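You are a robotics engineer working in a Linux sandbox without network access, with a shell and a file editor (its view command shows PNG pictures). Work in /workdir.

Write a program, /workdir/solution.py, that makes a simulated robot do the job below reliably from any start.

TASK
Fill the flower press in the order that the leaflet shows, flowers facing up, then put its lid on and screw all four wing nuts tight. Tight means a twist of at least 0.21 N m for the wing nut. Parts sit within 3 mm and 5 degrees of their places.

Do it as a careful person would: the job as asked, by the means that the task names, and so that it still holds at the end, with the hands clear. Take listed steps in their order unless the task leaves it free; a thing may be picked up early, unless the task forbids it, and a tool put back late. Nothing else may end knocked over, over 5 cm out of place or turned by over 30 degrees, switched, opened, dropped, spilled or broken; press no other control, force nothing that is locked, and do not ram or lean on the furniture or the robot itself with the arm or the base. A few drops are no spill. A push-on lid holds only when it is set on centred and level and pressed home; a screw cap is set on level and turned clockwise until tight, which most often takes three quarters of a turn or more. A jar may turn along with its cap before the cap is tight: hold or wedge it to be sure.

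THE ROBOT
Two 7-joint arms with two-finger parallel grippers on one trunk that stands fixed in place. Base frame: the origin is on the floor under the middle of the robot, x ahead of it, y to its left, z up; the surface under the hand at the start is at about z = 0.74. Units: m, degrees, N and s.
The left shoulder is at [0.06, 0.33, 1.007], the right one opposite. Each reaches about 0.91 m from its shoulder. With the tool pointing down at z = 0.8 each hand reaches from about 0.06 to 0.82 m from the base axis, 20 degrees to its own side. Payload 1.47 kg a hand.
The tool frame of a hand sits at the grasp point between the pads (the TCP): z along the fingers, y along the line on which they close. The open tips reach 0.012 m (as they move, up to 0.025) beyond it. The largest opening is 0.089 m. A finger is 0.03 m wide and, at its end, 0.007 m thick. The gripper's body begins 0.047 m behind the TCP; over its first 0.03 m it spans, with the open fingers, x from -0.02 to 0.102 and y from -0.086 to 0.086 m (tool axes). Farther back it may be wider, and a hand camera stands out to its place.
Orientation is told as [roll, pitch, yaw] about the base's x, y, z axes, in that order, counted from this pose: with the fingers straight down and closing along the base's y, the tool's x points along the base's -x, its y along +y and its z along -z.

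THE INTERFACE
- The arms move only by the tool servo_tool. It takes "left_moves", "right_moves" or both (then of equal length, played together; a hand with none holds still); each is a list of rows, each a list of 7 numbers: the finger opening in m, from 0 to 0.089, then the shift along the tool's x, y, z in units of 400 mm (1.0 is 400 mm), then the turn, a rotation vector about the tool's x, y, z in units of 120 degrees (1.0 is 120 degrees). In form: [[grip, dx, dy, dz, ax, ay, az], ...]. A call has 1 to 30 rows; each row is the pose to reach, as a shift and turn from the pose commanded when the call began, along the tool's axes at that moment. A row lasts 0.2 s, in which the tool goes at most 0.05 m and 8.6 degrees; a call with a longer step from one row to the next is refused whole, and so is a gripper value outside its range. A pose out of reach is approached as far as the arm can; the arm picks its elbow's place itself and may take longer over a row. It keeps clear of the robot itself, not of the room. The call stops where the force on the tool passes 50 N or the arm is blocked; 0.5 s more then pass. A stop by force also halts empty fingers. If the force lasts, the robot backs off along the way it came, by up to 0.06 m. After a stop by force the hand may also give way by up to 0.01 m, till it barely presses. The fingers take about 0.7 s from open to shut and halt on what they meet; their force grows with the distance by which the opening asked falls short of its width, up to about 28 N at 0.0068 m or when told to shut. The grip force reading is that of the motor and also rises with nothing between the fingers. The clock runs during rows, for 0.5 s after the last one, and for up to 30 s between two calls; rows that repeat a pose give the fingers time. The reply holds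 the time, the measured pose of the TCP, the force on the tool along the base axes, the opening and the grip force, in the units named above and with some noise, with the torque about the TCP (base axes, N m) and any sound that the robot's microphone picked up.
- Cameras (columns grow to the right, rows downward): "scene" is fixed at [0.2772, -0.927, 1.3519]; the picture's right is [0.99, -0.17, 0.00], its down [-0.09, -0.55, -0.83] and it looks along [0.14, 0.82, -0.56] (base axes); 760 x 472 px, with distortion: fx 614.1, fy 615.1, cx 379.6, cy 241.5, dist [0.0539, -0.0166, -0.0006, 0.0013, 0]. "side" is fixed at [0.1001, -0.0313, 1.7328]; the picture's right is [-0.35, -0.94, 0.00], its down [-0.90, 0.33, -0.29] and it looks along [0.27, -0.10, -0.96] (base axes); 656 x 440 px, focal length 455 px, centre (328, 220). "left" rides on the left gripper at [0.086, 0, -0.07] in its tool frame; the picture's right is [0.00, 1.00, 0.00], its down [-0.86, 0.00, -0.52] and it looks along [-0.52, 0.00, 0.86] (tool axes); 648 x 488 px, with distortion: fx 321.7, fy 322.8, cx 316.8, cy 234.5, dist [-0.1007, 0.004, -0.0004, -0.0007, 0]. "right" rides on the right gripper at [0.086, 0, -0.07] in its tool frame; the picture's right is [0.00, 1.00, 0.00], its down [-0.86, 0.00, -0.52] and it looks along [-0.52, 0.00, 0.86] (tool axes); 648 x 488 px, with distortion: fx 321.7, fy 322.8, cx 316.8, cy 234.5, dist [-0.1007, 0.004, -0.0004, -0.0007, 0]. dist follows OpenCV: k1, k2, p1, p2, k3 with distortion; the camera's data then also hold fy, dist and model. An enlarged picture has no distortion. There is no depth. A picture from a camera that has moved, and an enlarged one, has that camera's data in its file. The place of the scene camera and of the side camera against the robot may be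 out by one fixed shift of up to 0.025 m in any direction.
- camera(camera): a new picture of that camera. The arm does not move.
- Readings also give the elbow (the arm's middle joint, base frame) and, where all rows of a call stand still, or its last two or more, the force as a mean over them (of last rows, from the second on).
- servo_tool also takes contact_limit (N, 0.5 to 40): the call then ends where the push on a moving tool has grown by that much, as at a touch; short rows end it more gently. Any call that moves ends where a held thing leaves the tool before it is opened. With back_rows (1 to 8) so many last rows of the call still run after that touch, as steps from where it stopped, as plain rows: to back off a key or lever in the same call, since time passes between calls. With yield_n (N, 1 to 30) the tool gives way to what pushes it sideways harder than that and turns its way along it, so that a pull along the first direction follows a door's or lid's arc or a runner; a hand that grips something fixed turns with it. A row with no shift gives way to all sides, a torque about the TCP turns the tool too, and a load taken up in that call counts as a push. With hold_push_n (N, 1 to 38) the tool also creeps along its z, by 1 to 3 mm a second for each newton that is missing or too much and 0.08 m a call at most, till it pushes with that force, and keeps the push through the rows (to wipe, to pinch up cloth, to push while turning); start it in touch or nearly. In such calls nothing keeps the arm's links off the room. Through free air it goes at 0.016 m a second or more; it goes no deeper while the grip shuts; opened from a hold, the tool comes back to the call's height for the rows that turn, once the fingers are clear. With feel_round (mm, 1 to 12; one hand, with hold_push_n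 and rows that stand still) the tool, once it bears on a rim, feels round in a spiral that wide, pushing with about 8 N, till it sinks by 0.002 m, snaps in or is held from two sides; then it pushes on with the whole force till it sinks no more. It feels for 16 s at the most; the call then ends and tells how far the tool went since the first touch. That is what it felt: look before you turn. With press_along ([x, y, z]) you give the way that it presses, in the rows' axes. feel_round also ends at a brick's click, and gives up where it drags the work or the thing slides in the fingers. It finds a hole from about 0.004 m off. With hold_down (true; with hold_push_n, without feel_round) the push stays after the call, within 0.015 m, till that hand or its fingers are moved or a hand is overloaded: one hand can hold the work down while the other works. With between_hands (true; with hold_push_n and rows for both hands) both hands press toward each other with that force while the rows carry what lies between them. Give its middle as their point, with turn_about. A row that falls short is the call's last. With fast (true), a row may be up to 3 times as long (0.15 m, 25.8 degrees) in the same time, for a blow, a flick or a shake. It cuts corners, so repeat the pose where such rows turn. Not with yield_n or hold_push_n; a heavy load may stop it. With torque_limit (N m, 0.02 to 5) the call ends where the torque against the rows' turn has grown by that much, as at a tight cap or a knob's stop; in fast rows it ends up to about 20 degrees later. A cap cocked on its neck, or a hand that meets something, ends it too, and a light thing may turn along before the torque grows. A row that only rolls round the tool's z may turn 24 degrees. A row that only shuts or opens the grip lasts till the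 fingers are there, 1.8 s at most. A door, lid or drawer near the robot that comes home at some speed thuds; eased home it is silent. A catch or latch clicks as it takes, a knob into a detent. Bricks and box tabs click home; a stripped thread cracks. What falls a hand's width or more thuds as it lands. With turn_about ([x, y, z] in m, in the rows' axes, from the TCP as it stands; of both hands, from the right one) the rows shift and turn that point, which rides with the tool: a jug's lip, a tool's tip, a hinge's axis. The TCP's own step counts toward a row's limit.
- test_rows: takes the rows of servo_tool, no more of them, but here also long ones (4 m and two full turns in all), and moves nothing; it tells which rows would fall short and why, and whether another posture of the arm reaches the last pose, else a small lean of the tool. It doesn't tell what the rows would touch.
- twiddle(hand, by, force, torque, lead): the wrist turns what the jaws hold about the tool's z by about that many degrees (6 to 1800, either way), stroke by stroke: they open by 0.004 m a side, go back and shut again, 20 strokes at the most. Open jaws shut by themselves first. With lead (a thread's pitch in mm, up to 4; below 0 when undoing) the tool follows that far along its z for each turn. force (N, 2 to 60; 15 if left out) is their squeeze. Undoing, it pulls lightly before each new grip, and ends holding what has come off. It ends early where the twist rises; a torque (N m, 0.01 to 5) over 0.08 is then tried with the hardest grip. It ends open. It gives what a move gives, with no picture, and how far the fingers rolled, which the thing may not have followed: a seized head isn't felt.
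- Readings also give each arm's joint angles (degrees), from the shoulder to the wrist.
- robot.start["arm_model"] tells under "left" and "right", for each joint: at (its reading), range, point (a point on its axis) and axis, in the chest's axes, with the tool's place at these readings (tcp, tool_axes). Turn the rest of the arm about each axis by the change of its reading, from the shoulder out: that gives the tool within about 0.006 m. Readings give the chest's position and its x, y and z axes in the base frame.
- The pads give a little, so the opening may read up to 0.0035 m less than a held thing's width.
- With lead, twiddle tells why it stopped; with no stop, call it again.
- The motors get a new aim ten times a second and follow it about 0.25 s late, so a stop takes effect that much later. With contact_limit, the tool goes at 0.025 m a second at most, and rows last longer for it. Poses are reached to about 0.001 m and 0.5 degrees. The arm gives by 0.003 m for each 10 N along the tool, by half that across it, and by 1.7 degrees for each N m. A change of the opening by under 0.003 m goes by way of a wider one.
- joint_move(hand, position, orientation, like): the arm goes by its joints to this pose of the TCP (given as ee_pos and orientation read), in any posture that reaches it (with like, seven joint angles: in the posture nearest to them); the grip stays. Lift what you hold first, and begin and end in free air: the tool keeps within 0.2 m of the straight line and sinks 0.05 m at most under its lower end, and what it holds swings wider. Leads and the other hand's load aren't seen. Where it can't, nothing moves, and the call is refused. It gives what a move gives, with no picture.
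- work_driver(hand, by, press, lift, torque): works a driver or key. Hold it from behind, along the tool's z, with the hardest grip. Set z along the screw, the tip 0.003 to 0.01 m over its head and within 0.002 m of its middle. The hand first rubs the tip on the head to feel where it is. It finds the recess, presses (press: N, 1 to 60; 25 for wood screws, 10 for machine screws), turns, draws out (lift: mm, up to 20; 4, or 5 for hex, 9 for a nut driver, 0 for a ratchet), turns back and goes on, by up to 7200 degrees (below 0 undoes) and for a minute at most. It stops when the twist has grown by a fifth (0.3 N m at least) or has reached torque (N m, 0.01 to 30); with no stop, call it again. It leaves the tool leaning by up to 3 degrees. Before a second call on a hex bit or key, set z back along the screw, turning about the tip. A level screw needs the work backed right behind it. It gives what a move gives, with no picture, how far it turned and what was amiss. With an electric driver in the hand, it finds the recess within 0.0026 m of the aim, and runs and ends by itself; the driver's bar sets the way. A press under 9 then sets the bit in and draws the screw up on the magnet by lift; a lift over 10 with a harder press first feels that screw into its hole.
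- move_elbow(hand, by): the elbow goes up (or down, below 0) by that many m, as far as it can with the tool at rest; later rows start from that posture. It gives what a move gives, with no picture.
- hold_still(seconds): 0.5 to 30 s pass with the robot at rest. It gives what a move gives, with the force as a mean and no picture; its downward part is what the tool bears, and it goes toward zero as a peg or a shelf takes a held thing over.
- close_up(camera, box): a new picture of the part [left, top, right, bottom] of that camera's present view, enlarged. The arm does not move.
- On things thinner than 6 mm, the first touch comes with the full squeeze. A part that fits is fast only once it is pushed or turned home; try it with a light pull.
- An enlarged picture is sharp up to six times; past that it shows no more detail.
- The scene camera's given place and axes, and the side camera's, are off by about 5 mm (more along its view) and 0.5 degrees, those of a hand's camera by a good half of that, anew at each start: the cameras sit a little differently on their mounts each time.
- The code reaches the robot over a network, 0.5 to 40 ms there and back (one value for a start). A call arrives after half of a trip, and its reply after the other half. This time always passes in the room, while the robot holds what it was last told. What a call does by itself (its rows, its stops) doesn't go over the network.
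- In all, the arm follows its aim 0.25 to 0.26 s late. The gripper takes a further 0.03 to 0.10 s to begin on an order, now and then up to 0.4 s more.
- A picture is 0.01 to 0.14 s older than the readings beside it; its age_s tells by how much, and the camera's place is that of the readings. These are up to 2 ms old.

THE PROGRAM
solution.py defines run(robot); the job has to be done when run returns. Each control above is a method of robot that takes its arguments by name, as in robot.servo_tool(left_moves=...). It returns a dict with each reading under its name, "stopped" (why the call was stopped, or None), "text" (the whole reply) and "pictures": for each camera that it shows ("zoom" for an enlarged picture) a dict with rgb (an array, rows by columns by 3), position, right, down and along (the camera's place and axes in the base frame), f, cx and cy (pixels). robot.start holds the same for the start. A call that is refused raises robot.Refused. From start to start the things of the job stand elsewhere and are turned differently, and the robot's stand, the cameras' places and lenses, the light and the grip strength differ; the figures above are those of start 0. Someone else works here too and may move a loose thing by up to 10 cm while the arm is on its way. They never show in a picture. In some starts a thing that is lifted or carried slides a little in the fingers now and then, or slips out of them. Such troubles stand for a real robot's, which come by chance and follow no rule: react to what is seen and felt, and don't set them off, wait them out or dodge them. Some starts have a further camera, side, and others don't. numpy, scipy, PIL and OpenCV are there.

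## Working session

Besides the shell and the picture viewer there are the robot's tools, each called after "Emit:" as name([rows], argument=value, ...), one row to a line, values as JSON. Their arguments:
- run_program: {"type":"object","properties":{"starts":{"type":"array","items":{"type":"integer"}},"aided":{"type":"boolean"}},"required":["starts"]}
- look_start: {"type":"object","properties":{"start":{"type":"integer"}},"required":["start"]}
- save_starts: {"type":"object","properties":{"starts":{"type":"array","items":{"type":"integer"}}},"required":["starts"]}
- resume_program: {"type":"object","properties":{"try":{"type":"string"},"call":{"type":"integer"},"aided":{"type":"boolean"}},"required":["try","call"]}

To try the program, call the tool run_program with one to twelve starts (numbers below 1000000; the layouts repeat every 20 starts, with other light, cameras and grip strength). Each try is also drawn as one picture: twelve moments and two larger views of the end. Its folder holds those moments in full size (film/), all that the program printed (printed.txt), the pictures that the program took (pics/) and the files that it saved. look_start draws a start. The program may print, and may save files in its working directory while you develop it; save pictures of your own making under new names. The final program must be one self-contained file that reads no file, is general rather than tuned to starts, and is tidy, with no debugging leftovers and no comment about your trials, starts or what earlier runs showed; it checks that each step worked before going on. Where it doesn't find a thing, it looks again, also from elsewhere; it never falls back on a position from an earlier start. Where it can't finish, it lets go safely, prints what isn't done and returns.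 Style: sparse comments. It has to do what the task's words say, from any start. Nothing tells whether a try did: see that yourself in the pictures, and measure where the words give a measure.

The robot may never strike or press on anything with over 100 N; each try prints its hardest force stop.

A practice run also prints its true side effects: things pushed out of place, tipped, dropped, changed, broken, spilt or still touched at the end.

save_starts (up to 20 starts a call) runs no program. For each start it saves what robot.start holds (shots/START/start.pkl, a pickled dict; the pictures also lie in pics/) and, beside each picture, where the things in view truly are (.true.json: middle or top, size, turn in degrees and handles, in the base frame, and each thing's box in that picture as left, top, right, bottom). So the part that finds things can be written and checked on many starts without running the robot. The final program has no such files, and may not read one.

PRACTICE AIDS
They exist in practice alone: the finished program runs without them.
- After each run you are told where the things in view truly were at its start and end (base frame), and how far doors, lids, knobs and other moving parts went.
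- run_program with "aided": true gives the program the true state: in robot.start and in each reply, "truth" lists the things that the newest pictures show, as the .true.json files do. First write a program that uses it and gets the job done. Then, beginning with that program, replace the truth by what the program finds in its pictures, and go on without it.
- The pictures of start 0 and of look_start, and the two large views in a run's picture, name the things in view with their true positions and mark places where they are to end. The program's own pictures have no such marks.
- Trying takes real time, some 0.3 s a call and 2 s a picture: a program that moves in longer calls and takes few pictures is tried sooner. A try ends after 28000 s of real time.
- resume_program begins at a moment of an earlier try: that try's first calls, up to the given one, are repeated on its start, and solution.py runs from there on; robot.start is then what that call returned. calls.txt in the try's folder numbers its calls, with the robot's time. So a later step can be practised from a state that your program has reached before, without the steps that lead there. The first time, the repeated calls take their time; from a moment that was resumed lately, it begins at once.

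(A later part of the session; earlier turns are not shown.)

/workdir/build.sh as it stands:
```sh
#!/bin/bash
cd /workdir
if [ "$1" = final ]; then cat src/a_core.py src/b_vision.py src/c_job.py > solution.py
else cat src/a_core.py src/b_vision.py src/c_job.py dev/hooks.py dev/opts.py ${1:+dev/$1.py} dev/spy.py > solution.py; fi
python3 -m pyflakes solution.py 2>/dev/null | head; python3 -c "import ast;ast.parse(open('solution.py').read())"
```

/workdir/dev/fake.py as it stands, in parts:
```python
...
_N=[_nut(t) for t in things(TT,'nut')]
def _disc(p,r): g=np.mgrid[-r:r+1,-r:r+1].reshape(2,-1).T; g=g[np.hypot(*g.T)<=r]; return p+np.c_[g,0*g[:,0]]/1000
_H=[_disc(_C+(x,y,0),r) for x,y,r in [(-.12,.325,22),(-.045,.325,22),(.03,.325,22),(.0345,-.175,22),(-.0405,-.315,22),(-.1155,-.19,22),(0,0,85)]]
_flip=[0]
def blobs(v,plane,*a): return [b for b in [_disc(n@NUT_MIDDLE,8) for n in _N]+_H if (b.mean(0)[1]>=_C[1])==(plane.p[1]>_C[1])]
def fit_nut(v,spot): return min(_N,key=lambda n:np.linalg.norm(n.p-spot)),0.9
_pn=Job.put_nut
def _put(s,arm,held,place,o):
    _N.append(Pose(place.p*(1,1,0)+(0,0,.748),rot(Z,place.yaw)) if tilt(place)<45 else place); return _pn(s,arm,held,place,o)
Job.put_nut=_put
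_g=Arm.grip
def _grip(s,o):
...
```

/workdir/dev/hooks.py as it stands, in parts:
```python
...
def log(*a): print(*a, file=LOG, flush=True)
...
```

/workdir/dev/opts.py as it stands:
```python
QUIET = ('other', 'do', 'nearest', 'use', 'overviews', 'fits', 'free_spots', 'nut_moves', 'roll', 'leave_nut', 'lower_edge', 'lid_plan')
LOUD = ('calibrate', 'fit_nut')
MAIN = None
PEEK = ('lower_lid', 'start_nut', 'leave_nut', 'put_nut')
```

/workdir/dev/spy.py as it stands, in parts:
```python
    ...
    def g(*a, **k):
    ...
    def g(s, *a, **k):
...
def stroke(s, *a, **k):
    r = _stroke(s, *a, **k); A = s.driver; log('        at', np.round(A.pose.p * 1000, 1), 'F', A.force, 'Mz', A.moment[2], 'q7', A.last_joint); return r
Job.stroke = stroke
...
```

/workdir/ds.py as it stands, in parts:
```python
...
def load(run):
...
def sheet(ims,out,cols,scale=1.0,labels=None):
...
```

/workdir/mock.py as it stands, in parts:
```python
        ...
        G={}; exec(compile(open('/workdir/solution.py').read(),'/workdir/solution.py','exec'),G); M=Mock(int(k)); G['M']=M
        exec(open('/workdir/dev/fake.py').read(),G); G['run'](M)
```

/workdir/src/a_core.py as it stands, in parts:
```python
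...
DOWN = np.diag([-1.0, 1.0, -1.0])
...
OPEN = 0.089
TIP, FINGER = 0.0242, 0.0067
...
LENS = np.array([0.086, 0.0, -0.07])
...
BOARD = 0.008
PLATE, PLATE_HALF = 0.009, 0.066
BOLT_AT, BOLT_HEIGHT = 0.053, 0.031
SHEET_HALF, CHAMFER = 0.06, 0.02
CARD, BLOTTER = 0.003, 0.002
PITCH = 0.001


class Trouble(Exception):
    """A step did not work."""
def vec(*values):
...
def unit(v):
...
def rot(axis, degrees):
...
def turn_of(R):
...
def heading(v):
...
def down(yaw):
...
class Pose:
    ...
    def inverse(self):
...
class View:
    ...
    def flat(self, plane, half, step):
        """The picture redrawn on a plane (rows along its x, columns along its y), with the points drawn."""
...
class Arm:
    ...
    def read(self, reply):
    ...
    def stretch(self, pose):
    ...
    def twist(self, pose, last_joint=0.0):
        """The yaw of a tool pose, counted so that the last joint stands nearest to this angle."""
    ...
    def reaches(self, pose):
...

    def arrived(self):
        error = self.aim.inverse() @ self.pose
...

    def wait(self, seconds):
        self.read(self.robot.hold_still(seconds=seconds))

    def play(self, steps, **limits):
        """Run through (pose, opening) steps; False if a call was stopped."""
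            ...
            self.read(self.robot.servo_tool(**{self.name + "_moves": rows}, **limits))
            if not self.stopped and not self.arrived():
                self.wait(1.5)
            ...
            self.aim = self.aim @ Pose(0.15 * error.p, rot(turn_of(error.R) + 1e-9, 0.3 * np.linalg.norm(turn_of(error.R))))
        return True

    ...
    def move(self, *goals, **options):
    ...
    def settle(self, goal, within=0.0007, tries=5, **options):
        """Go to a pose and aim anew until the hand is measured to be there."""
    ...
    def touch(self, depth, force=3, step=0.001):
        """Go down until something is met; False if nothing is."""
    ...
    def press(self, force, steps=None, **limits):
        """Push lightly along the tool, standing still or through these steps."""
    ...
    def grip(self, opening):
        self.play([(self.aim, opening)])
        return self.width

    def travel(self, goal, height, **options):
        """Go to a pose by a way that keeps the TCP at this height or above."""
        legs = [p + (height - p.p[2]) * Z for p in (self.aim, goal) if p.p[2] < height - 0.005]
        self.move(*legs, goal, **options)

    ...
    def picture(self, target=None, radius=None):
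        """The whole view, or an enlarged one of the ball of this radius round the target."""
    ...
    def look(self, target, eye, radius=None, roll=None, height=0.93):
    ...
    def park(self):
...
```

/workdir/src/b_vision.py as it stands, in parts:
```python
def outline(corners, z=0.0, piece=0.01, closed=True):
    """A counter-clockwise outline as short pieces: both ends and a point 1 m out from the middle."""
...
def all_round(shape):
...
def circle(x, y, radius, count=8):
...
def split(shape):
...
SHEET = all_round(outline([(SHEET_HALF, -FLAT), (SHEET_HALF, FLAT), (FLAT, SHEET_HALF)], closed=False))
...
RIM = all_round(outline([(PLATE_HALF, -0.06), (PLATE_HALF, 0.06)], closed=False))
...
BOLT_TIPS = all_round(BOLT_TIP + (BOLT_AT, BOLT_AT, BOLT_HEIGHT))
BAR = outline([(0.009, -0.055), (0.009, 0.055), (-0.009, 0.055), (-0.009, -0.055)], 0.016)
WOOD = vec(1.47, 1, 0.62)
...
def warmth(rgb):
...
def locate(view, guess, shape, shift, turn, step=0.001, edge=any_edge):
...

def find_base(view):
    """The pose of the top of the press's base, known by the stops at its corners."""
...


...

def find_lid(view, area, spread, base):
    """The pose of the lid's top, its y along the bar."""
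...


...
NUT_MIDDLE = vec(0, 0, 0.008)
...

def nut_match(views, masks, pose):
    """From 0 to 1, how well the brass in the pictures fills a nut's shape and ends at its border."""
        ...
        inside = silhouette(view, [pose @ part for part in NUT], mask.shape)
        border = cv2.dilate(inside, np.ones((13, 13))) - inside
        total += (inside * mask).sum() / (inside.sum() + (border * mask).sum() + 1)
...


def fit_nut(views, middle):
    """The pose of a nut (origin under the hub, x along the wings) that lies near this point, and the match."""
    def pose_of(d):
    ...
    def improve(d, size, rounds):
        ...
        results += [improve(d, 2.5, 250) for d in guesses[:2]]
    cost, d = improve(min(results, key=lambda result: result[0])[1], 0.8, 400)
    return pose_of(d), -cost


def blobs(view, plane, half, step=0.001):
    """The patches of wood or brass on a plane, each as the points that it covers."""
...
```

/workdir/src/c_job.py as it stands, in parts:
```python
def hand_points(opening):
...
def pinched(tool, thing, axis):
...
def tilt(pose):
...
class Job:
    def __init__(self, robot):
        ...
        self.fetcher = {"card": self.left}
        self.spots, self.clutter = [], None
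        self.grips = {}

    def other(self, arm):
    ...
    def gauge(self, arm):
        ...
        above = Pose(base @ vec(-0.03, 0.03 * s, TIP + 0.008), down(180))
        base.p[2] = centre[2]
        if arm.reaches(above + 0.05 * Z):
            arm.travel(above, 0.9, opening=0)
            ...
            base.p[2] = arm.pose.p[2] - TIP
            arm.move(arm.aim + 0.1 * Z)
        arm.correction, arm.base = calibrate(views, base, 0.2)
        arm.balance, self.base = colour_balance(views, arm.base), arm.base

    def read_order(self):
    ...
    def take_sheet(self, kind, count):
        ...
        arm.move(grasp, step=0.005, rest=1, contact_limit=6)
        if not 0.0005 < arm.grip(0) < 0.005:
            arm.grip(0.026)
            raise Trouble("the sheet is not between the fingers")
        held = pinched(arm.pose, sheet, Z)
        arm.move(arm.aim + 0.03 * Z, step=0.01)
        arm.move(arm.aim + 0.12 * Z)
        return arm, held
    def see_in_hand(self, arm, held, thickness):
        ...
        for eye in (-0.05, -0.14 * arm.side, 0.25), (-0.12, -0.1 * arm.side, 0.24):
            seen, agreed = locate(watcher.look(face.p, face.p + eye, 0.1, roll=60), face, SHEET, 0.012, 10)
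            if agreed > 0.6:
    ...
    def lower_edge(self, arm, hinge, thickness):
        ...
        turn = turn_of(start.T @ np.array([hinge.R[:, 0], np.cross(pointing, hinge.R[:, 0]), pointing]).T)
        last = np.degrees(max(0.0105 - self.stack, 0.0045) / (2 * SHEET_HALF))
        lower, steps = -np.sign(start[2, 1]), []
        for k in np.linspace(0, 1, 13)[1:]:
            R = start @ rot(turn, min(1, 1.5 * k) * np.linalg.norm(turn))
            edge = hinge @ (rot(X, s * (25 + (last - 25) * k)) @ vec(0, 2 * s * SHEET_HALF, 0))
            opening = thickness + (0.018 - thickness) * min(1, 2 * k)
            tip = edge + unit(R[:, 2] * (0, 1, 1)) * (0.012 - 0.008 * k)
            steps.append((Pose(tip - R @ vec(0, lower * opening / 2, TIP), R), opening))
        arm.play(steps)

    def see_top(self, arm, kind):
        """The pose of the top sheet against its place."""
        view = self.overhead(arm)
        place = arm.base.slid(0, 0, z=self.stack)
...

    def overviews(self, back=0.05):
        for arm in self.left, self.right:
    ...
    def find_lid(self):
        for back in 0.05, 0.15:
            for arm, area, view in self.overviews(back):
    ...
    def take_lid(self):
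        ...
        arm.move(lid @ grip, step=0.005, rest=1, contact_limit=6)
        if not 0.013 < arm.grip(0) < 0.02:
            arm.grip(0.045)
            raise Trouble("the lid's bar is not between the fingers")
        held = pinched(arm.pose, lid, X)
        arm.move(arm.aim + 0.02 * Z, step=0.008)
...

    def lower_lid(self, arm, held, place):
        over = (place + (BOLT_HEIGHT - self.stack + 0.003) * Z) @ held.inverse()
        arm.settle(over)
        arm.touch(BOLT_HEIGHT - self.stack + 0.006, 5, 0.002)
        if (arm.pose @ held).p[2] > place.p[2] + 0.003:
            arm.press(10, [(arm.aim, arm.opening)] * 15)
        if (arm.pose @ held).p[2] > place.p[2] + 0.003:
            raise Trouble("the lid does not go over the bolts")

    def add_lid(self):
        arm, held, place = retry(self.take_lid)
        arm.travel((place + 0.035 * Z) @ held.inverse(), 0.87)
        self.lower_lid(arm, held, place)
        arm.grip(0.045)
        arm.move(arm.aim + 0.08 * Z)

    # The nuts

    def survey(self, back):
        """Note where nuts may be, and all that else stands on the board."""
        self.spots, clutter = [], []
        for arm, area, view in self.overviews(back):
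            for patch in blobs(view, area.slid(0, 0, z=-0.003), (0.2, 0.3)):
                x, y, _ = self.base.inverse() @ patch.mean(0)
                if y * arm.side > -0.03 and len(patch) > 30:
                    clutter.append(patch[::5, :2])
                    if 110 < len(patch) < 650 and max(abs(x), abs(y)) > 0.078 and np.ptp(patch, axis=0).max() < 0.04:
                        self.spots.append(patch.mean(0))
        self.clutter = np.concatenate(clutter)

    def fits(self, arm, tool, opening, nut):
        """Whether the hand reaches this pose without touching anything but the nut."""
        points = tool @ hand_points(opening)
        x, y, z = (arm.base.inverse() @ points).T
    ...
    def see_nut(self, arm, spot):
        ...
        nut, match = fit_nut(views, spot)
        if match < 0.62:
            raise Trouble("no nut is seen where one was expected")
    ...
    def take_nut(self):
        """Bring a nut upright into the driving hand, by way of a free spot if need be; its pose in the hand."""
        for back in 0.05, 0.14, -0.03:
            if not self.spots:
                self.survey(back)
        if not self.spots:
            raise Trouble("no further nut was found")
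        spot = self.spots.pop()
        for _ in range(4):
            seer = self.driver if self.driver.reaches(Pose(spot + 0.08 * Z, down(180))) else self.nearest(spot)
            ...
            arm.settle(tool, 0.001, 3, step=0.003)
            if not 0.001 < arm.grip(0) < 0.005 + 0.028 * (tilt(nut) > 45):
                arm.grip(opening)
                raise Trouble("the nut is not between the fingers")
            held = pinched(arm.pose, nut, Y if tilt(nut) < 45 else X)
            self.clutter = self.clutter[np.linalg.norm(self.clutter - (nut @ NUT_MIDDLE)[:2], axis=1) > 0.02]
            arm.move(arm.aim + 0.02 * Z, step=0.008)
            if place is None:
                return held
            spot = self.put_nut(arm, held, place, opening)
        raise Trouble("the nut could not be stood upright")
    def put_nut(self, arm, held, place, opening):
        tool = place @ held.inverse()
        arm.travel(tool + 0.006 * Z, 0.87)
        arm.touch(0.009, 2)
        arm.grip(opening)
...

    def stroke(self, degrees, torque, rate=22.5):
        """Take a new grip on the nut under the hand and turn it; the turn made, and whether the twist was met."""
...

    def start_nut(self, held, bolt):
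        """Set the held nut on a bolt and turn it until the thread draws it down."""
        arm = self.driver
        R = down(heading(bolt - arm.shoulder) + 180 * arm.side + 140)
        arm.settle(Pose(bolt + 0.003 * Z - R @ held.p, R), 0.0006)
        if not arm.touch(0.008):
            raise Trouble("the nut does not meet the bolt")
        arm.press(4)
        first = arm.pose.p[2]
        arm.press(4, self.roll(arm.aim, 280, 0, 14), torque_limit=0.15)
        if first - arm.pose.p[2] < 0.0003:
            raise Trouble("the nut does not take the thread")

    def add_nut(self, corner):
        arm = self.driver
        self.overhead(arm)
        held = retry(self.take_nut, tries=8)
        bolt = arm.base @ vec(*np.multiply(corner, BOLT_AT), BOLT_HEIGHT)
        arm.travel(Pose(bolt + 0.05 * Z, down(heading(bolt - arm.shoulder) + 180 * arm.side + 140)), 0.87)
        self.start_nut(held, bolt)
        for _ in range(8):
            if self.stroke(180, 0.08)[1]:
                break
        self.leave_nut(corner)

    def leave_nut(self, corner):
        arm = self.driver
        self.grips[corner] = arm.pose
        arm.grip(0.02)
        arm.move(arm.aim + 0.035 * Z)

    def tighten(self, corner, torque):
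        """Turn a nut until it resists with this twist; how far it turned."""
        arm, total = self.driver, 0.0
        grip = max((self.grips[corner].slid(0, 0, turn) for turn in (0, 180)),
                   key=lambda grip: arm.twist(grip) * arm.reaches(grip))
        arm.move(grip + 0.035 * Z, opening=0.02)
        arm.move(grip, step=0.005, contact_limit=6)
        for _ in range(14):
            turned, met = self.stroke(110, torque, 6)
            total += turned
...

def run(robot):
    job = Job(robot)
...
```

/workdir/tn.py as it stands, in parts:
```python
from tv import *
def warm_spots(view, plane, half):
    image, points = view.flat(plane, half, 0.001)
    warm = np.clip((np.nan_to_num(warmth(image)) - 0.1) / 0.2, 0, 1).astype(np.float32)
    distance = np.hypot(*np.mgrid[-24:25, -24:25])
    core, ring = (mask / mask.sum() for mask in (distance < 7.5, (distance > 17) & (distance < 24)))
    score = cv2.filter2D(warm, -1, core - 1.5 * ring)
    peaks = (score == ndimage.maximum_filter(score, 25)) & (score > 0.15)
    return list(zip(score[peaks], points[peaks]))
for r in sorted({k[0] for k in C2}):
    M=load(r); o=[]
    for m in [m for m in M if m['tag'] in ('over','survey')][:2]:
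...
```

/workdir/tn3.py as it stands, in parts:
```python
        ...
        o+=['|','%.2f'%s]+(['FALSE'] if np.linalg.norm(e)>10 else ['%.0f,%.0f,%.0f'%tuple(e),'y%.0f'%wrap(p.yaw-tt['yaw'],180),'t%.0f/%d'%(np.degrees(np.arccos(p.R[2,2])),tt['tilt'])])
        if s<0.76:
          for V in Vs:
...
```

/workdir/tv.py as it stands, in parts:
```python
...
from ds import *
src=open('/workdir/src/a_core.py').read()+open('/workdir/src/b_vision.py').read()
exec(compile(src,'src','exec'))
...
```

View /workdir/v/a.png

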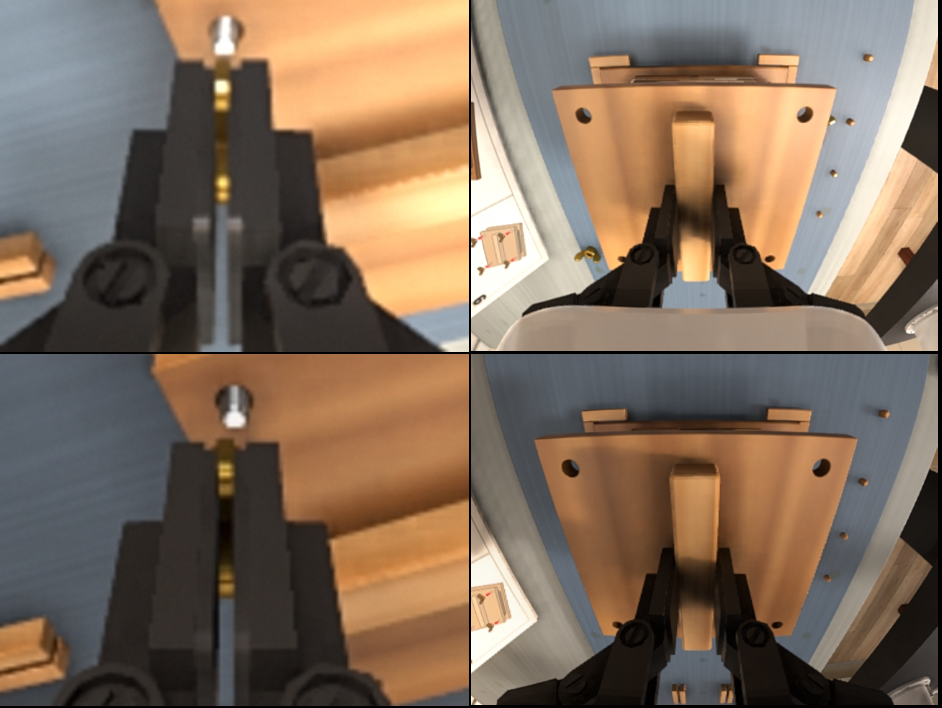

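```bash
cd /workdir && python3 - <<'E'
def sub(path, old, new):
    s=open(path).read(); assert s.count(old)==1,(path,old,s.count(old)); open(path,'w').write(s.replace(old,new))
def cut(path, a, b, new):
    s=open(path).read(); i=s.index(a); j=s.index(b,i) if b else len(s); open(path,'w').write(s[:i]+new+s[j:])
A,B,C='src/a_core.py','src/b_vision.py','src/c_job.py'
cut(A,'    def arrived(self):','    def wait(','''    def arrived(self, distance, degrees):
        error = self.aim.inverse() @ self.pose
        return np.linalg.norm(error.p) < distance and np.linalg.norm(turn_of(error.R)) < degrees

''')
cut(A,'            if not self.stopped and not self.arrived():','        return True','''            if not self.stopped and not self.arrived(0.003, 2):
                self.wait(1.5)
            if self.stopped or not self.arrived(0.012, 4):
                self.aim = self.pose
                return False
            # Rows count from the commanded pose, which is only known through the measured one.
            error, trust = self.aim.inverse() @ self.pose, 0.2 if self.arrived(0.0025, 2) else 0.9
            self.aim = self.aim @ Pose(trust * error.p, Rotation.from_rotvec(0.6 * turn_of(error.R), True).as_matrix())
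''')
sub(B,'BAR = outline(','HOLES = all_round(outline(circle(BOLT_AT, BOLT_AT, 0.0042)[::-1]))\nBAR = outline(')
sub(B,'''def find_base(''','''def follow_slide(view, tool, held, shape):
    """The pose in the hand of a thing that may have slid between the fingers; the share of edges that agrees."""
    pads = tool @ Pose(R=rot(X, 90))
    thing = pads.inverse() @ tool @ held
    shape = thing @ shape
    slid, agreed = locate(view, pads, shape[shape[:, 0, 0] < -0.01], 0.02, 8)
    return tool.inverse() @ slid @ thing, agreed


def find_base(''')
sub(B,'def nut_match(views, masks, pose):','def nut_match(views, masks, pose, margin=13):')
sub(B,'np.ones((13, 13))','np.ones((margin, margin))')
sub(B,'''    cost, d = improve(min(results, key=lambda result: result[0])[1], 0.8, 400)
    return pose_of(d), -cost''','''    pose = pose_of(improve(min(results, key=lambda result: result[0])[1], 0.8, 400)[1])
    return pose, nut_match(views, masks, pose, 37)''')
cut(B,'def blobs(',None,'''def warm_spots(view, plane, half):
    """Small lone patches of wood or brass on a plane as (score, point), and all points of that colour."""
    image, points = view.flat(plane, half, 0.001)
    warm = np.clip((np.nan_to_num(warmth(image)) - 0.1) / 0.2, 0, 1).astype(np.float32)
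    distance = np.hypot(*np.mgrid[-24:25, -24:25])
    core, ring = (mask / mask.sum() for mask in (distance < 7.5, (distance > 17) & (distance < 24)))
    score = cv2.filter2D(warm, -1, core - 1.5 * ring)
    peaks = (score == ndimage.maximum_filter(score, 25)) & (score > 0.4)
    return list(zip(score[peaks], points[peaks])), points[::2, ::2][warm[::2, ::2] > 0.9]
''')
E
cat > tl.py <<'E'
from tv import *
import re
ims=[]
for r in sorted(glob.glob('/workdir/runs/018*')):
    M=load(r)
    for m in M:
        if m['tag']=='peek_lower_lid':
            l=[l for l in open(r+'/log.txt') if ' lower_lid (' in l][0]; n=[float(x) for x in re.findall(r'-?\d+\.\d',l.split('(right')[1])[:6]]
            held=Pose(np.array(n[:3])/1000,Rotation.from_rotvec(n[3:],True).as_matrix()); v=view(r,m); rp=m['reply']
            R=Rotation.from_euler('xyz',rp['right_orientation'],True).as_matrix()@DOWN; tool=Pose(v.given.p-R@LENS,R)
            for off in (Pose(),Pose((0.012,0,-0.006),rot(Y,4))):
                t0=time.time(); h,ag=follow_slide(v,tool,off@held,np.concatenate([RIM,HOLES])); d=h@held.inverse()
                print(r[-2:],'%.2f'%ag,(h.p-held.p)*1000,turn_of(d.R),'%.1f'%(time.time()-t0))
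            ims.append(draw(v,tool@h@np.concatenate([RIM,HOLES])))
sheet(ims[:2],'v/a.png',2,0.75)
E
python3 tl.py;  sed -i 's/if s<0.76/if 0/; s/^sheet.*//' tn3.py; python3 tn3.py
```

```text
22 0.76 [-1.24 -0.   -0.75] [-0.   0.5 -0. ] 1.2
22 0.74 [-1.24  0.   -0.83] [-0.    0.58  0.  ] 1.1
31 0.59 [-2.58 -0.    0.78] [-0.    0.29 -0.  ] 1.0
31 0.60 [-2.64  0.    0.55] [-0.    0.54  0.  ] 1.2
33 0.68 [-1.38 -0.   -1.32] [-0.    2.42 -0.  ] 1.3
33 0.66 [-1.17 -0.   -2.05] [-0.    3.01  0.  ] 1.1
37 0.54 [-5.08  0.    1.45] [-0.    1.08 -0.  ] 1.1
37 0.54 [-5.07  0.    1.49] [-0.    1.03  0.  ] 1.2
13_start8 | 0.94 0,0,1 y-1 t120/119
14_start6 | 0.82 1,-1,0 y-1 t10/11
14_start7 | 0.91 0,-1,-0 y-0 t88/90
17_start8 | 0.81 0,-0,1 y-0 t1/0
8_start22 | 0.76 -0,1,2 y0 t3/0 | 0.80 0,1,1 y1 t2/0
8_start31 | 0.75 0,1,1 y1 t3/0
8_start33 | 0.52 FALSE | 0.51 FALSE | 0.77 0,-0,2 y-1 t3/0 | 0.81 1,-0,1 y-1 t1/0 | 0.44 FALSE | 0.48 FALSE | 0.81 0,-1,1 y1 t3/0
8_start37 | 0.83 0,-0,1 y0 t3/0 | 0.81 1,-0,1 y0 t3/0
```

View /workdir/v/a.png

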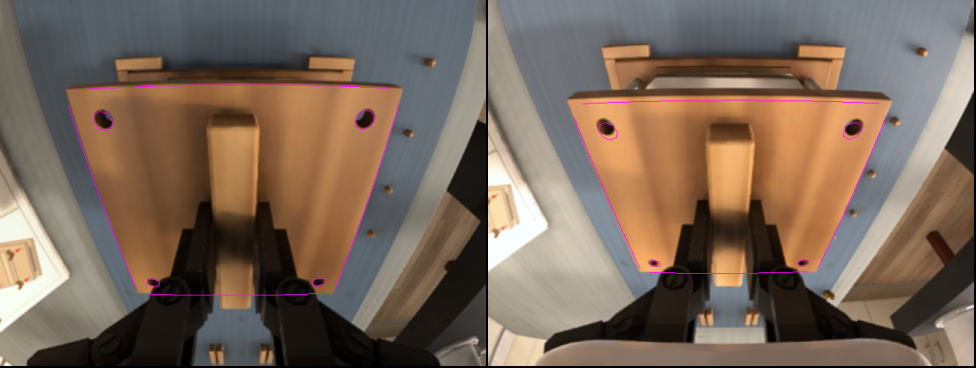

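```bash
cd /workdir && sed -i 's/shape\[shape\[:, 0, 0\] < -0.01\], 0.02, 8)/shape[shape[:, 0, 0] > -0.03], 0.02, 8)/' src/b_vision.py && python3 - <<'E'
s=open('/workdir/src/b_vision.py').read()
s=s.replace("HOLES = all_round(outline(circle(BOLT_AT, BOLT_AT, 0.0042)[::-1]))\n","HOLES = all_round(outline(circle(BOLT_AT, BOLT_AT, 0.0042, 12)[::-1]))\nHELD_LID = np.concatenate([HOLES, RIM[np.abs(RIM[:, 0, 0]) > 0.065]])\n")
open('/workdir/src/b_vision.py','w').write(s)
E
sed -i 's/np.concatenate(\[RIM,HOLES\])/HELD_LID/g' tl.py; python3 tl.py
```

```text
22 0.95 [-0.61 -0.   -0.42] [-0.    0.47 -0.  ] 1.2
22 0.96 [-0.61 -0.   -0.43] [-0.    0.45  0.  ] 1.0
31 0.70 [-0.92 -0.   -0.58] [-0.   -0.28  0.  ] 0.8
31 0.69 [-0.92 -0.   -0.59] [-0.   -0.29  0.  ] 1.3
33 1.00 [-0.32 -0.   -0.14] [-0.   -0.06  0.  ] 1.1
33 1.00 [-0.32 -0.   -0.15] [-0.  -0.1  0. ] 1.3
37 0.63 [-1.71  0.   -0.89] [ 0.   -0.93  0.  ] 1.2
37 0.62 [-1.71  0.   -0.84] [-0.   -0.86  0.  ] 1.0
```

```bash
cd /workdir && python3 - <<'E'
def sub(path, old, new):
    s=open(path).read(); assert s.count(old)==1,(path,old,s.count(old)); open(path,'w').write(s.replace(old,new))
def cut(path, a, b, new):
    s=open(path).read(); i=s.index(a); j=s.index(b,i) if b else len(s); open(path,'w').write(s[:i]+new+s[j:])
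A,B,C='src/a_core.py','src/b_vision.py','src/c_job.py'
sub(C,'''        self.spots, self.clutter = [], None
''','''        self.holders, self.spots, self.clutter = [], [], None
''')
sub(C,'''        held = pinched(arm.pose, sheet, Z)
''','''        held = pinched(arm.pose, sheet, Z)
        self.holders.append(sheet.p[:2])
''')
sub(C,'face, SHEET, 0.012, 10)','face, SHEET, 0.028, 16, 0.0015)')
sub(C,'''            seen, agreed = locate(watcher.look(face.p, face.p + eye, 0.1, roll=60), face, SHEET, 0.028, 16, 0.0015)
''','''            view = watcher.look(face.p, face.p + eye, 0.11, roll=60)
            seen, agreed = locate(view, scan(view, face, SHEET, (0.03, 0.02, 24), 0.002, any_edge)[0][1], SHEET, 0.003, 3)
''')
cut(C,'        lower, steps = -np.sign(start[2, 1]), []','    def see_top(','''        lower, steps = -np.sign(start[2, 1]), []
        along, reach, _ = rot(X, -25 * s) @ (hinge.inverse() @ (arm.aim @ (TIP * Z)))
        overlap = 2 * SHEET_HALF - s * reach
        for k in np.linspace(0, 1, 13)[1:]:
            R = start @ rot(turn, min(1, 1.5 * k) * np.linalg.norm(turn))
            edge = hinge @ (rot(X, s * (25 + (last - 25) * k)) @ vec(along, 2 * s * SHEET_HALF, 0))
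            opening = thickness + (0.018 - thickness) * min(1, 2 * k)
            tip = edge + unit(R[:, 2] * (0, 1, 1)) * (overlap + (0.003 - overlap) * k)
            steps.append((Pose(tip - R @ vec(0, lower * opening / 2, TIP), R), opening))
        arm.play(steps)

''')
sub(C,'max(0.0105 - self.stack, 0.0045)','max(0.0097 - self.stack, 0.0037)')
cut(C,'    def overviews(','    def find_lid(','''    def overviews(self, back):
        for arm, y in (self.left, 0.25), (self.driver, 0), (self.right, -0.25):
            area = arm.base.slid(-0.025, y)
            yield arm, area, self.use(arm).look(area.p, area @ vec(-back, 0, 0.4))

''')
sub(C,'for back in 0.05, 0.15:','for back in 0.02, 0.12:')
cut(C,'    def lower_lid(','    # The nuts','''    def lower_lid(self, arm, held, place):
        for doubt in 0.0025, 0, 0:
            arm.travel((place + 0.035 * Z) @ held.inverse(), 0.85, rest=2)
            seen, agreed = follow_slide(arm.picture(), arm.pose, held, HELD_LID)
            if agreed > 0.45 and np.linalg.norm(seen.p - held.p) > doubt:
                held = seen
            arm.settle((place + (BOLT_HEIGHT - self.stack + 0.003) * Z) @ held.inverse())
            arm.touch(BOLT_HEIGHT - self.stack + 0.006, 5, 0.002)
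            if (arm.pose @ held).p[2] > place.p[2] + 0.003:
                arm.press(10, [(arm.aim, 0)] * 15)
            arm.check_grip(0.013, 0.02)
            if (arm.pose @ held).p[2] < place.p[2] + 0.003:
                return
        raise Trouble("the lid does not go over the bolts")

    def add_lid(self):
        self.overhead(self.driver)
        arm, held, place = retry(self.take_lid)
        self.lower_lid(arm, held, place)
        arm.grip(0.045)
        arm.move(arm.aim + 0.08 * Z)

''')
cut(C,'        if not 0.013 < arm.grip(0) < 0.02:','        held = pinched(arm.pose, lid, X)','''        arm.grip(0)
        arm.check_grip(0.013, 0.02)
''')
cut(C,'        if not 0.0005 < arm.grip(0) < 0.005:','        held = pinched(arm.pose, sheet, Z)','''        arm.grip(0)
        arm.check_grip(0.0005, 0.005)
''')
cut(C,'            if not 0.001 < arm.grip(0) < 0.005 + 0.028','            held = pinched(arm.pose, nut','''            arm.grip(0)
            arm.check_grip(0.001, 0.005 if tilt(nut) < 45 else 0.033)
''')
sub(A,'''        self.play([(self.aim, opening)])
        return self.width
''','''        self.play([(self.aim, opening)])

    def check_grip(self, least, most):
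        if not least < self.width < most:
            self.grip(min(most + 0.02, OPEN))
            raise Trouble(f"the {self.name} hand does not hold what it should")
''')
cut(C,'    def survey(','    def fits(','''    def survey(self, back):
        """Note where nuts may be, the likeliest first, and all else that stands on the board."""
        found, clutter = [], []
        for _, area, view in self.overviews(back):
            spots, warm = warm_spots(view, area.slid(0, 0, z=-0.003), (0.18, 0.22))
            found += spots
            clutter.append(warm[:, :2])
        self.spots, self.clutter = [], np.concatenate(clutter)
        for _, spot in sorted(found, key=lambda pair: -pair[0]):
            on_holder = (np.abs(self.holders - spot[:2]) < (0.013, 0.028)).all(1).any()
            on_press = np.abs(self.base.inverse() @ spot).max() < 0.082
            if not (on_holder or on_press or any(np.linalg.norm(spot - other) < 0.015 for other in self.spots)):
                self.spots.append(spot)

''')
sub(C,'if match < 0.62:','if match < 0.63:')
sub(C,'''        for back in 0.05, 0.14, -0.03:
            if not self.spots:
                self.survey(back)
        if not self.spots:
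            raise Trouble("no further nut was found")
        spot = self.spots.pop()
''','''        if not self.spots:
            self.survey(next(self.survey_offsets))
        if not self.spots:
            raise Trouble("no further nut was found")
        spot = self.spots.pop(0)
''')
sub(C,'''        self.grips = {}
''','''        self.survey_offsets = itertools.cycle((0.02, 0.1, -0.04))
        self.grips = {}
''')
sub(C,'''            if place is None:
                return held
''','''            if place is None:
                return held, nut
''')
sub(C,'its pose in the hand."""\n        if not self.spots','its pose in the hand and before."""\n        if not self.spots')
sub(C,'''        arm.travel(tool + 0.006 * Z, 0.87)
        arm.touch(0.009, 2)''','''        arm.travel(tool + 0.011 * Z, 0.85)
        arm.touch(0.014, 2)''')
cut(C,'    def stroke(','def run(','''    def start_nut(self, held, bolt):
        """Set the held nut on a bolt and turn it; whether the thread has drawn it down."""
        arm = self.driver
        R = down(heading(bolt - arm.shoulder) + 180 * arm.side + 140)
        above = Pose(bolt + 0.003 * Z - R @ held.p, R)
        arm.travel(above + 0.008 * Z, 0.85)
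        for _ in range(2):
            arm.settle(above, 0.0006, step=0.004, contact_limit=6)
            if not arm.touch(0.007):
                return False
            arm.press(4)
            first = arm.pose.p[2]
            if (arm.pose @ held).p[2] < bolt[2] - 0.0008:
                break
        arm.press(4, self.roll(arm.aim, 280, 0, 14), torque_limit=0.15)
        arm.check_grip(0.001, 0.005)
        return first - arm.pose.p[2] > 0.0003

    def stroke(self, corner, degrees, torque, rate):
        """Take a new grip on a nut and turn it; the turn made, and whether the twist was met."""
        arm = self.driver
        grip = Pose(self.grips[corner].p, arm.aim.R)
        steps = [(arm.aim, 0.038), (grip, 0.038)]
        if arm.last_joint * arm.side - degrees < -140:
            steps += self.roll(grip, -180, 0.038)
        grip = steps[-1][0]
        arm.play(steps + [(grip, 0)] + self.roll(grip, degrees, 0, rate), torque_limit=torque)
        turned = (grip.yaw - arm.pose.yaw + 20) % 360 - 20
        self.grips[corner] = grip.slid(0, 0, turned, PITCH * turned / 360)
        arm.check_grip(0.001, 0.005)
        return turned, bool(arm.stopped)

    def turn_nut(self, corner, torque, degrees, rate, strokes):
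        """Turn a nut until it resists with this twist; the turn made, or None if it never did."""
        arm, total = self.driver, 0.0
        grip = min((self.grips[corner].slid(0, 0, turn) for turn in (0, 180)),
                   key=lambda grip: (not arm.reaches(grip), abs(arm.twist(grip) - arm.twist(arm.aim, arm.last_joint))))
        arm.travel(grip + 0.008 * Z, grip.p[2] + 0.035, opening=0.03)
        arm.move(grip, step=0.004, contact_limit=6)
        for _ in range(strokes):
            turned, met = self.stroke(corner, degrees, torque, rate)
            total += turned
            if met:
                break
        arm.grip(0.03)
        arm.move(arm.aim + 0.035 * Z)
        return total if met else None

    def seat_nut(self, corner):
        arm = self.driver
        self.overhead(arm)
        held, origin = retry(self.take_nut, tries=12)
        bolt = arm.base @ vec(*np.multiply(corner, BOLT_AT), BOLT_HEIGHT)
        if not self.start_nut(held, bolt):
            self.spots.insert(0, self.put_nut(arm, held, origin, 0.018))
            raise Trouble("a nut does not take the thread")
        self.grips[corner] = Pose(bolt + (TIP + 0.009) * Z, down(arm.pose.yaw + 180))
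        arm.grip(0.03)
        arm.move(arm.aim + 0.01 * Z, rest=1)

    def tighten(self):
        """Bring the nuts to bear, then tighten them crosswise until a round leaves them all as they were."""
        for torque, degrees, rate in [(0.07, 180, 12), (TORQUE, 90, 5)] + [(TORQUE, 50, 3)] * 3:
            turns = [self.turn_nut(corner, torque, degrees, rate, 12) for corner in CORNERS]
            if None in turns:
                raise Trouble("a nut does not get tight")
            if max(turns) < 25 and torque == TORQUE:
                return

    def do(self):
        self.find_press()
        self.driver = self.nearest(self.base.p)
        for arm in self.driver, self.other(self.driver):
            self.gauge(arm)
        order = self.read_order()
        for k, kind in enumerate(order):
            self.add_sheet(kind, order[k:].count(kind))
        self.add_lid()
        for corner in CORNERS:
            retry(self.seat_nut, corner, tries=4)
            self.turn_nut(corner, 0.1, 180, 22.5, 8)
        self.tighten()
        for arm in self.arms:
            arm.park()


''')
sub(A,'PITCH = 0.001\n','PITCH, TORQUE = 0.001, 0.26\nCORNERS = (-1, -1), (1, 1), (1, -1), (-1, 1)\n')
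sub(C,'        base.p[2] = centre[2]\n','')
sub(C,'''            arm.move(arm.aim + 0.1 * Z)
        arm.correction''','''            arm.move(arm.aim + 0.1 * Z)
        else:
            base.p[2] = centre[2]
        arm.correction''')
sub('dev/fake.py','''_H=[_disc(_C+(x,y,0),r) for x,y,r in [(-.12,.325,22),(-.045,.325,22),(.03,.325,22),(.0345,-.175,22),(-.0405,-.315,22),(-.1155,-.19,22),(0,0,85)]]''','''def _box(p,a,b): g=np.mgrid[-a:a+1:2,-b:b+1:2].reshape(2,-1).T; return p+np.c_[g,0*g[:,0]]/1000
_H=[_box(_C+(x,y,0),10,25) for x,y in [(-.12,.325),(-.045,.325),(.03,.325),(.0345,-.175),(-.0405,-.315),(-.1155,-.19)]]+[_box(_C,76,76)]''')
cut('dev/fake.py','def blobs(','def fit_nut','''def warm_spots(v,plane,*a): return [(0.9,n@NUT_MIDDLE) for n in _N],np.concatenate([_disc(n@NUT_MIDDLE,12) for n in _N]+_H)
colour_balance=lambda *a:1.0
follow_slide=lambda v,t,h,s:(h,1.0)
scan=lambda v,p,*a:[(1,p)]
''')
cut('dev/fake.py','_g=Arm.grip',None,'''Arm.check_grip=lambda *a:None
_sn=Job.start_nut
def _start(s,*a): _sn(s,*a); return True
Job.start_nut=_start
''')
sub('dev/fake.py',"def fit_nut(v,spot): return min(_N,key=lambda n:np.linalg.norm(n.p-spot)),0.9","def fit_nut(v,spot): n=min(_N,key=lambda n:np.linalg.norm(n.p-spot)); _L[0]=n; return n,0.9\n_L=[0]")
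sub('dev/fake.py',"    _N.append(Pose(place.p","    _N.remove(_L[0]); _N.append(Pose(place.p")
sub('dev/fake.py',"def _start(s,*a): _sn(s,*a); return True","def _start(s,*a): _sn(s,*a); _N.remove(_L[0]); return True")
sub('dev/opts.py',"PEEK = ('lower_lid', 'start_nut', 'leave_nut', 'put_nut')","PEEK = ('start_nut', 'put_nut')")
sub('dev/opts.py',"'leave_nut', 'lower_edge'","'stroke', 'lower_edge'")
sub('dev/opts.py',"LOUD = ('calibrate', 'fit_nut')","LOUD = ('calibrate', 'fit_nut', 'follow_slide')")
sub('dev/spy.py',"log('        at', np.round(A.pose.p * 1000, 1), 'F', A.force, 'Mz', A.moment[2], 'q7', A.last_joint)","log('        stroke %.0f %s' % r, np.round(A.pose.p * 1000, 1), 'F', A.force, 'Mz', A.moment[2], 'q7', A.last_joint, 'w %.1f' % (A.width * 1000))")
E
./build.sh && for k in $(seq 0 19); do python3 mock.py $k | cut -c1-200 | tail -2; echo $k $(grep -c put_nut /tmp/mock/log.txt) $(grep TROUBLE /tmp/mock/log.txt | head -1 | cut -c1-70) $(tail -1 /tmp/mock/log.txt); done
```

```text
0 0 END t773 real 3 calls 431
1 6 END t873 real 6 calls 486
2 0 END t770 real 5 calls 431
3 2 END t795 real 4 calls 448
4 2 END t820 real 5 calls 452
5 0 END t795 real 5 calls 435
Not done: a nut lies where no hand can take it
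6 0 TROUBLE in nut_plan a nut lies where no hand can take it q [ 0 0 END t1733 real 62 calls 1085
Not done: a nut lies where no hand can take it
7 4 TROUBLE in nut_plan a nut lies where no hand can take it q [ 0 0 END t1804 real 62 calls 1118
8 4 END t829 real 3 calls 467
9 4 END t832 real 5 calls 465
10 0 END t770 real 3 calls 429
11 0 END t757 real 3 calls 428
12 4 END t843 real 5 calls 466
13 4 END t844 real 6 calls 466
Not done: a nut lies where no hand can take it
14 2 TROUBLE in nut_plan a nut lies where no hand can take it q [ 0 0 END t1762 real 65 calls 1095
15 2 END t810 real 3 calls 451
16 4 END t821 real 4 calls 458
17 0 END t783 real 3 calls 431
18 0 END t784 real 3 calls 433
19 0 END t770 real 4 calls 431
```

```bash
cd /workdir && for k in 1 3 4 6 7 12 13 14 15 16; do python3 mock.py $k >/dev/null; echo "== $k $(grep -m1 'calibrate' /tmp/mock/log.txt | sed 's/.*) P(//' | cut -d'|' -f1)"; grep -B2 "TROUBLE in nut_plan" /tmp/mock/log.txt | grep see_nut | sed 's/.*-> /FAIL /' | sort -u; grep "nut_plan (" /tmp/mock/log.txt | grep -v "None)$" | sed 's/.*nut_plan //' | cut -c1-170; done
```

```text
== 1 
(P(540.0,308.0,748.0|0.0,0.0,-47.0) True) -> (left P(540.0,308.0,782.2|71.8,165.1,0.0) 0.018 P(500.0,115.0,748.0|0.0,0.0,135.3))
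(P(759.0,92.0,748.0|-0.0,-0.0,-175.0) True) -> (left P(753.5,93.9,781.5|173.6,7.6,19.9) 0.018 P(580.0,35.0,748.0|0.0,0.0,125.1))
(P(731.0,-151.0,748.0|0.0,0.0,39.0) False) -> (right P(727.7,-151.9,782.0|-175.5,-35.7,-12.5) 0.018 P(620.0,-205.0,748.0|0.0,0.0,102.6))
== 3 
(P(641.0,84.0,748.0|0.0,0.0,-68.0) True) -> (left P(641.0,84.0,782.2|120.4,133.8,0.0) 0.018 P(590.0,25.0,748.0|0.0,0.0,123.8))
== 4 
(P(699.0,143.0,748.0|0.0,0.0,-58.0) True) -> (left P(699.0,143.0,782.2|87.3,157.4,0.0) 0.018 P(550.0,65.0,748.0|0.0,0.0,128.9))
== 6 
FAIL P(624.0,-160.0,748.0|0.0,0.0,-77.0)
== 7 
FAIL P(573.0,-67.0,748.0|0.0,0.0,-81.0)
(P(314.0,215.8,746.0|72.0,-64.8,-64.8) False) -> (left P(291.7,213.5,767.7|179.8,9.4,0.0) 0.046 P(350.0,205.0,754.8|88.0,-22.3,-22.3))
(P(350.0,205.0,754.8|88.0,-22.3,-22.3) False) -> (right P(340.1,186.7,776.9|-123.6,-73.6,-57.7) 0.046 P(344.1,194.1,751.3|21.5,-5.5,-28.1))
== 12 
(P(459.0,-131.0,748.0|0.0,0.0,-52.0) False) -> (right P(453.8,-133.6,781.5|96.3,142.7,18.4) 0.018 P(460.0,-155.0,748.0|0.0,0.0,113.6))
(P(592.0,240.0,748.0|-0.0,-0.0,-115.0) True) -> (left P(592.0,240.0,782.2|151.8,96.7,0.0) 0.018 P(480.0,145.0,748.0|0.0,0.0,138.5))
== 13 
(P(705.0,47.0,748.0|0.0,0.0,-5.0) True) -> (left P(701.9,48.4,782.0|7.5,172.3,-4.4) 0.018 P(570.0,55.0,748.0|0.0,0.0,127.0))
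(P(486.0,-108.0,748.0|-0.0,-0.0,-145.0) False) -> (right P(480.8,-110.7,781.5|-168.1,-53.0,-21.3) 0.018 P(450.0,-105.0,748.0|0.0,0.0,120.0))
== 14 
FAIL P(724.0,-102.0,748.0|-0.0,-0.0,-142.0)
(P(757.0,-50.0,748.0|0.0,0.0,-38.0) False) -> (right P(751.6,-52.2,781.5|55.0,159.7,13.6) 0.018 P(600.0,-15.0,748.0|0.0,0.0,120.3))
== 15 
(P(514.0,266.0,748.0|0.0,0.0,-79.0) True) -> (left P(514.0,266.0,782.2|132.7,121.6,0.0) 0.018 P(440.0,185.0,748.0|0.0,0.0,143.6))
== 16 
(P(757.0,-93.0,748.0|-0.0,-0.0,-140.0) False) -> (right P(751.5,-94.9,781.5|167.6,61.0,21.9) 0.018 P(600.0,-15.0,748.0|0.0,0.0,120.3))
(P(742.0,-214.0,748.0|0.0,0.0,46.0) False) -> (right P(738.7,-214.6,782.0|-67.3,158.5,-2.8) 0.018 P(620.0,-255.0,748.0|0.0,0.0,97.6))
```

```bash
cd /workdir && cat > dev/why.py <<'E'
def MAIN(S):
    J=Job(S); J.find_press(); J.driver=J.right
    for a in J.arms: a.base=J.base
    J.holders=[(0,0)]; J.survey(0)
    for nut in _N:
        rel=J.base.inverse()@nut.p
        if np.abs(rel).max()>0.11 and rel[0]<0.11: continue
        print('nut rel',np.round(rel*1000),'yaw %.0f'%nut.yaw)
        for arm,tool,op,pl in list(J.nut_moves(nut,False))[:6]:
            points = tool @ hand_points(op); x, y, z = (arm.base.inverse() @ points).T
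            others = J.clutter[np.linalg.norm(J.clutter - (nut @ NUT_MIDDLE)[:2], axis=1) > 0.02]
            G=[np.where((abs(x + 0.01) < 0.151) & (abs(y) < 0.401), -PLATE, -PLATE - BOARD),np.where(KDTree(others).query(points[:, :2])[0] < 0.002, 0.004, -1),np.where(np.maximum(abs(x), abs(y)) < 0.07, 0.042, -1),(x - 0.155) * 1.38 - PLATE - BOARD]
            print('   ',arm.reaches(tool),arm.reaches(tool+.05*Z),'%.3f'%arm.stretch(tool+.05*Z),[int((z<=g).sum()) for g in G], np.round(hand_points(op)[np.any([z<=g for g in G],0)][:2]*1000).tolist())
E
./build.sh why; for k in 6 7 14 12 13; do echo == $k; python3 mock.py $k; done 2>&1 | cut -c1-150
```

```text
== 6
nut rel [94. 25. -9.] yaw -77
    True True 0.593 [0, 1, 8, 0] [[15.0, -16.0, 24.0], [10.0, -22.0, 14.0]]
    True True 0.593 [0, 1, 8, 0] [[-15.0, 16.0, 24.0], [-15.0, 22.0, 14.0]]
    True True 0.593 [0, 2, 5, 0] [[10.0, -16.0, 24.0], [15.0, -16.0, 24.0]]
    True True 0.593 [0, 2, 5, 0] [[-15.0, 16.0, 24.0], [-10.0, 16.0, 24.0]]
    True True 0.593 [0, 2, 7, 0] [[-15.0, -16.0, 24.0], [-10.0, -16.0, 24.0]]
    True True 0.593 [0, 2, 7, 0] [[10.0, 16.0, 24.0], [15.0, 16.0, 24.0]]
== 7
nut rel [ 93. -32.  -9.] yaw -81
    True True 0.581 [0, 1, 10, 0] [[15.0, -16.0, 24.0], [5.0, -22.0, 14.0]]
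    True True 0.581 [0, 1, 10, 0] [[-15.0, 16.0, 24.0], [-15.0, 22.0, 14.0]]
    True True 0.581 [0, 1, 6, 0] [[15.0, -16.0, 24.0], [10.0, -22.0, 14.0]]
    True True 0.581 [0, 1, 6, 0] [[-15.0, 16.0, 24.0], [-15.0, 22.0, 14.0]]
    True True 0.581 [0, 1, 9, 0] [[-15.0, -16.0, 24.0], [-15.0, -22.0, 14.0]]
    True True 0.581 [0, 1, 9, 0] [[15.0, 16.0, 24.0], [10.0, 22.0, 14.0]]
== 14
nut rel [94. 33. -9.] yaw -142
    False False 0.706 [0, 1, 3, 0] [[-15.0, -16.0, 24.0], [-15.0, -22.0, 14.0]]
    False False 0.706 [0, 1, 3, 0] [[15.0, 16.0, 24.0], [15.0, 22.0, 14.0]]
    False False 0.706 [0, 2, 5, 0] [[-15.0, -16.0, 24.0], [-10.0, -16.0, 24.0]]
    False False 0.706 [0, 2, 5, 0] [[10.0, 16.0, 24.0], [15.0, 16.0, 24.0]]
    False False 0.706 [0, 1, 1, 0] [[-15.0, -16.0, 24.0], [-15.0, -27.0, -10.0]]
    False False 0.706 [0, 1, 1, 0] [[15.0, 16.0, 24.0], [15.0, 27.0, -10.0]]
nut rel [127.  85.  -9.] yaw -38
    False False 0.755 [0, 0, 0, 0] []
    False False 0.755 [0, 0, 0, 0] []
    False False 0.755 [0, 0, 0, 0] []
    False False 0.755 [0, 0, 0, 1] [[112.0, -30.0, -70.0]]
    False False 0.755 [0, 0, 0, 0] []
    False False 0.755 [0, 0, 0, 0] []
== 12
nut rel [-71. -96.  -9.] yaw -52
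    True True 0.452 [0, 1, 1, 0] [[15.0, 16.0, 24.0], [15.0, 27.0, -10.0]]
    True True 0.452 [0, 1, 1, 0] [[-15.0, -16.0, 24.0], [-15.0, -27.0, -10.0]]
    True True 0.452 [0, 2, 3, 0] [[10.0, 16.0, 24.0], [15.0, 16.0, 24.0]]
    True True 0.452 [0, 2, 3, 0] [[-15.0, -16.0, 24.0], [-10.0, -16.0, 24.0]]
    True True 0.452 [0, 1, 0, 0] [[15.0, 16.0, 24.0]]
    True True 0.452 [0, 1, 0, 0] [[-15.0, -16.0, 24.0]]
== 13
nut rel [125. 132.  -9.] yaw -5
    False False 0.750 [0, 0, 0, 0] []
    False False 0.750 [0, 0, 0, 1] [[112.0, -30.0, -70.0]]
    False False 0.750 [0, 0, 0, 0] []
    False False 0.750 [0, 0, 0, 1] [[112.0, 30.0, -70.0]]
    False False 0.750 [0, 0, 0, 0] []
    False False 0.750 [0, 0, 0, 1] [[112.0, -30.0, -70.0]]
nut rel [-94. -23.  -9.] yaw -145
    True True 0.486 [0, 1, 2, 0] [[15.0, 16.0, 24.0], [15.0, 22.0, 14.0]]
    False False 0.486 [0, 1, 2, 0] [[-15.0, -16.0, 24.0], [-15.0, -22.0, 14.0]]
    True True 0.486 [0, 2, 4, 0] [[10.0, 16.0, 24.0], [15.0, 16.0, 24.0]]
    True True 0.486 [0, 2, 4, 0] [[-15.0, -16.0, 24.0], [-10.0, -16.0, 24.0]]
    True True 0.486 [0, 1, 0, 0] [[15.0, 16.0, 24.0]]
    False False 0.486 [0, 1, 0, 0] [[-15.0, -16.0, 24.0]]
```

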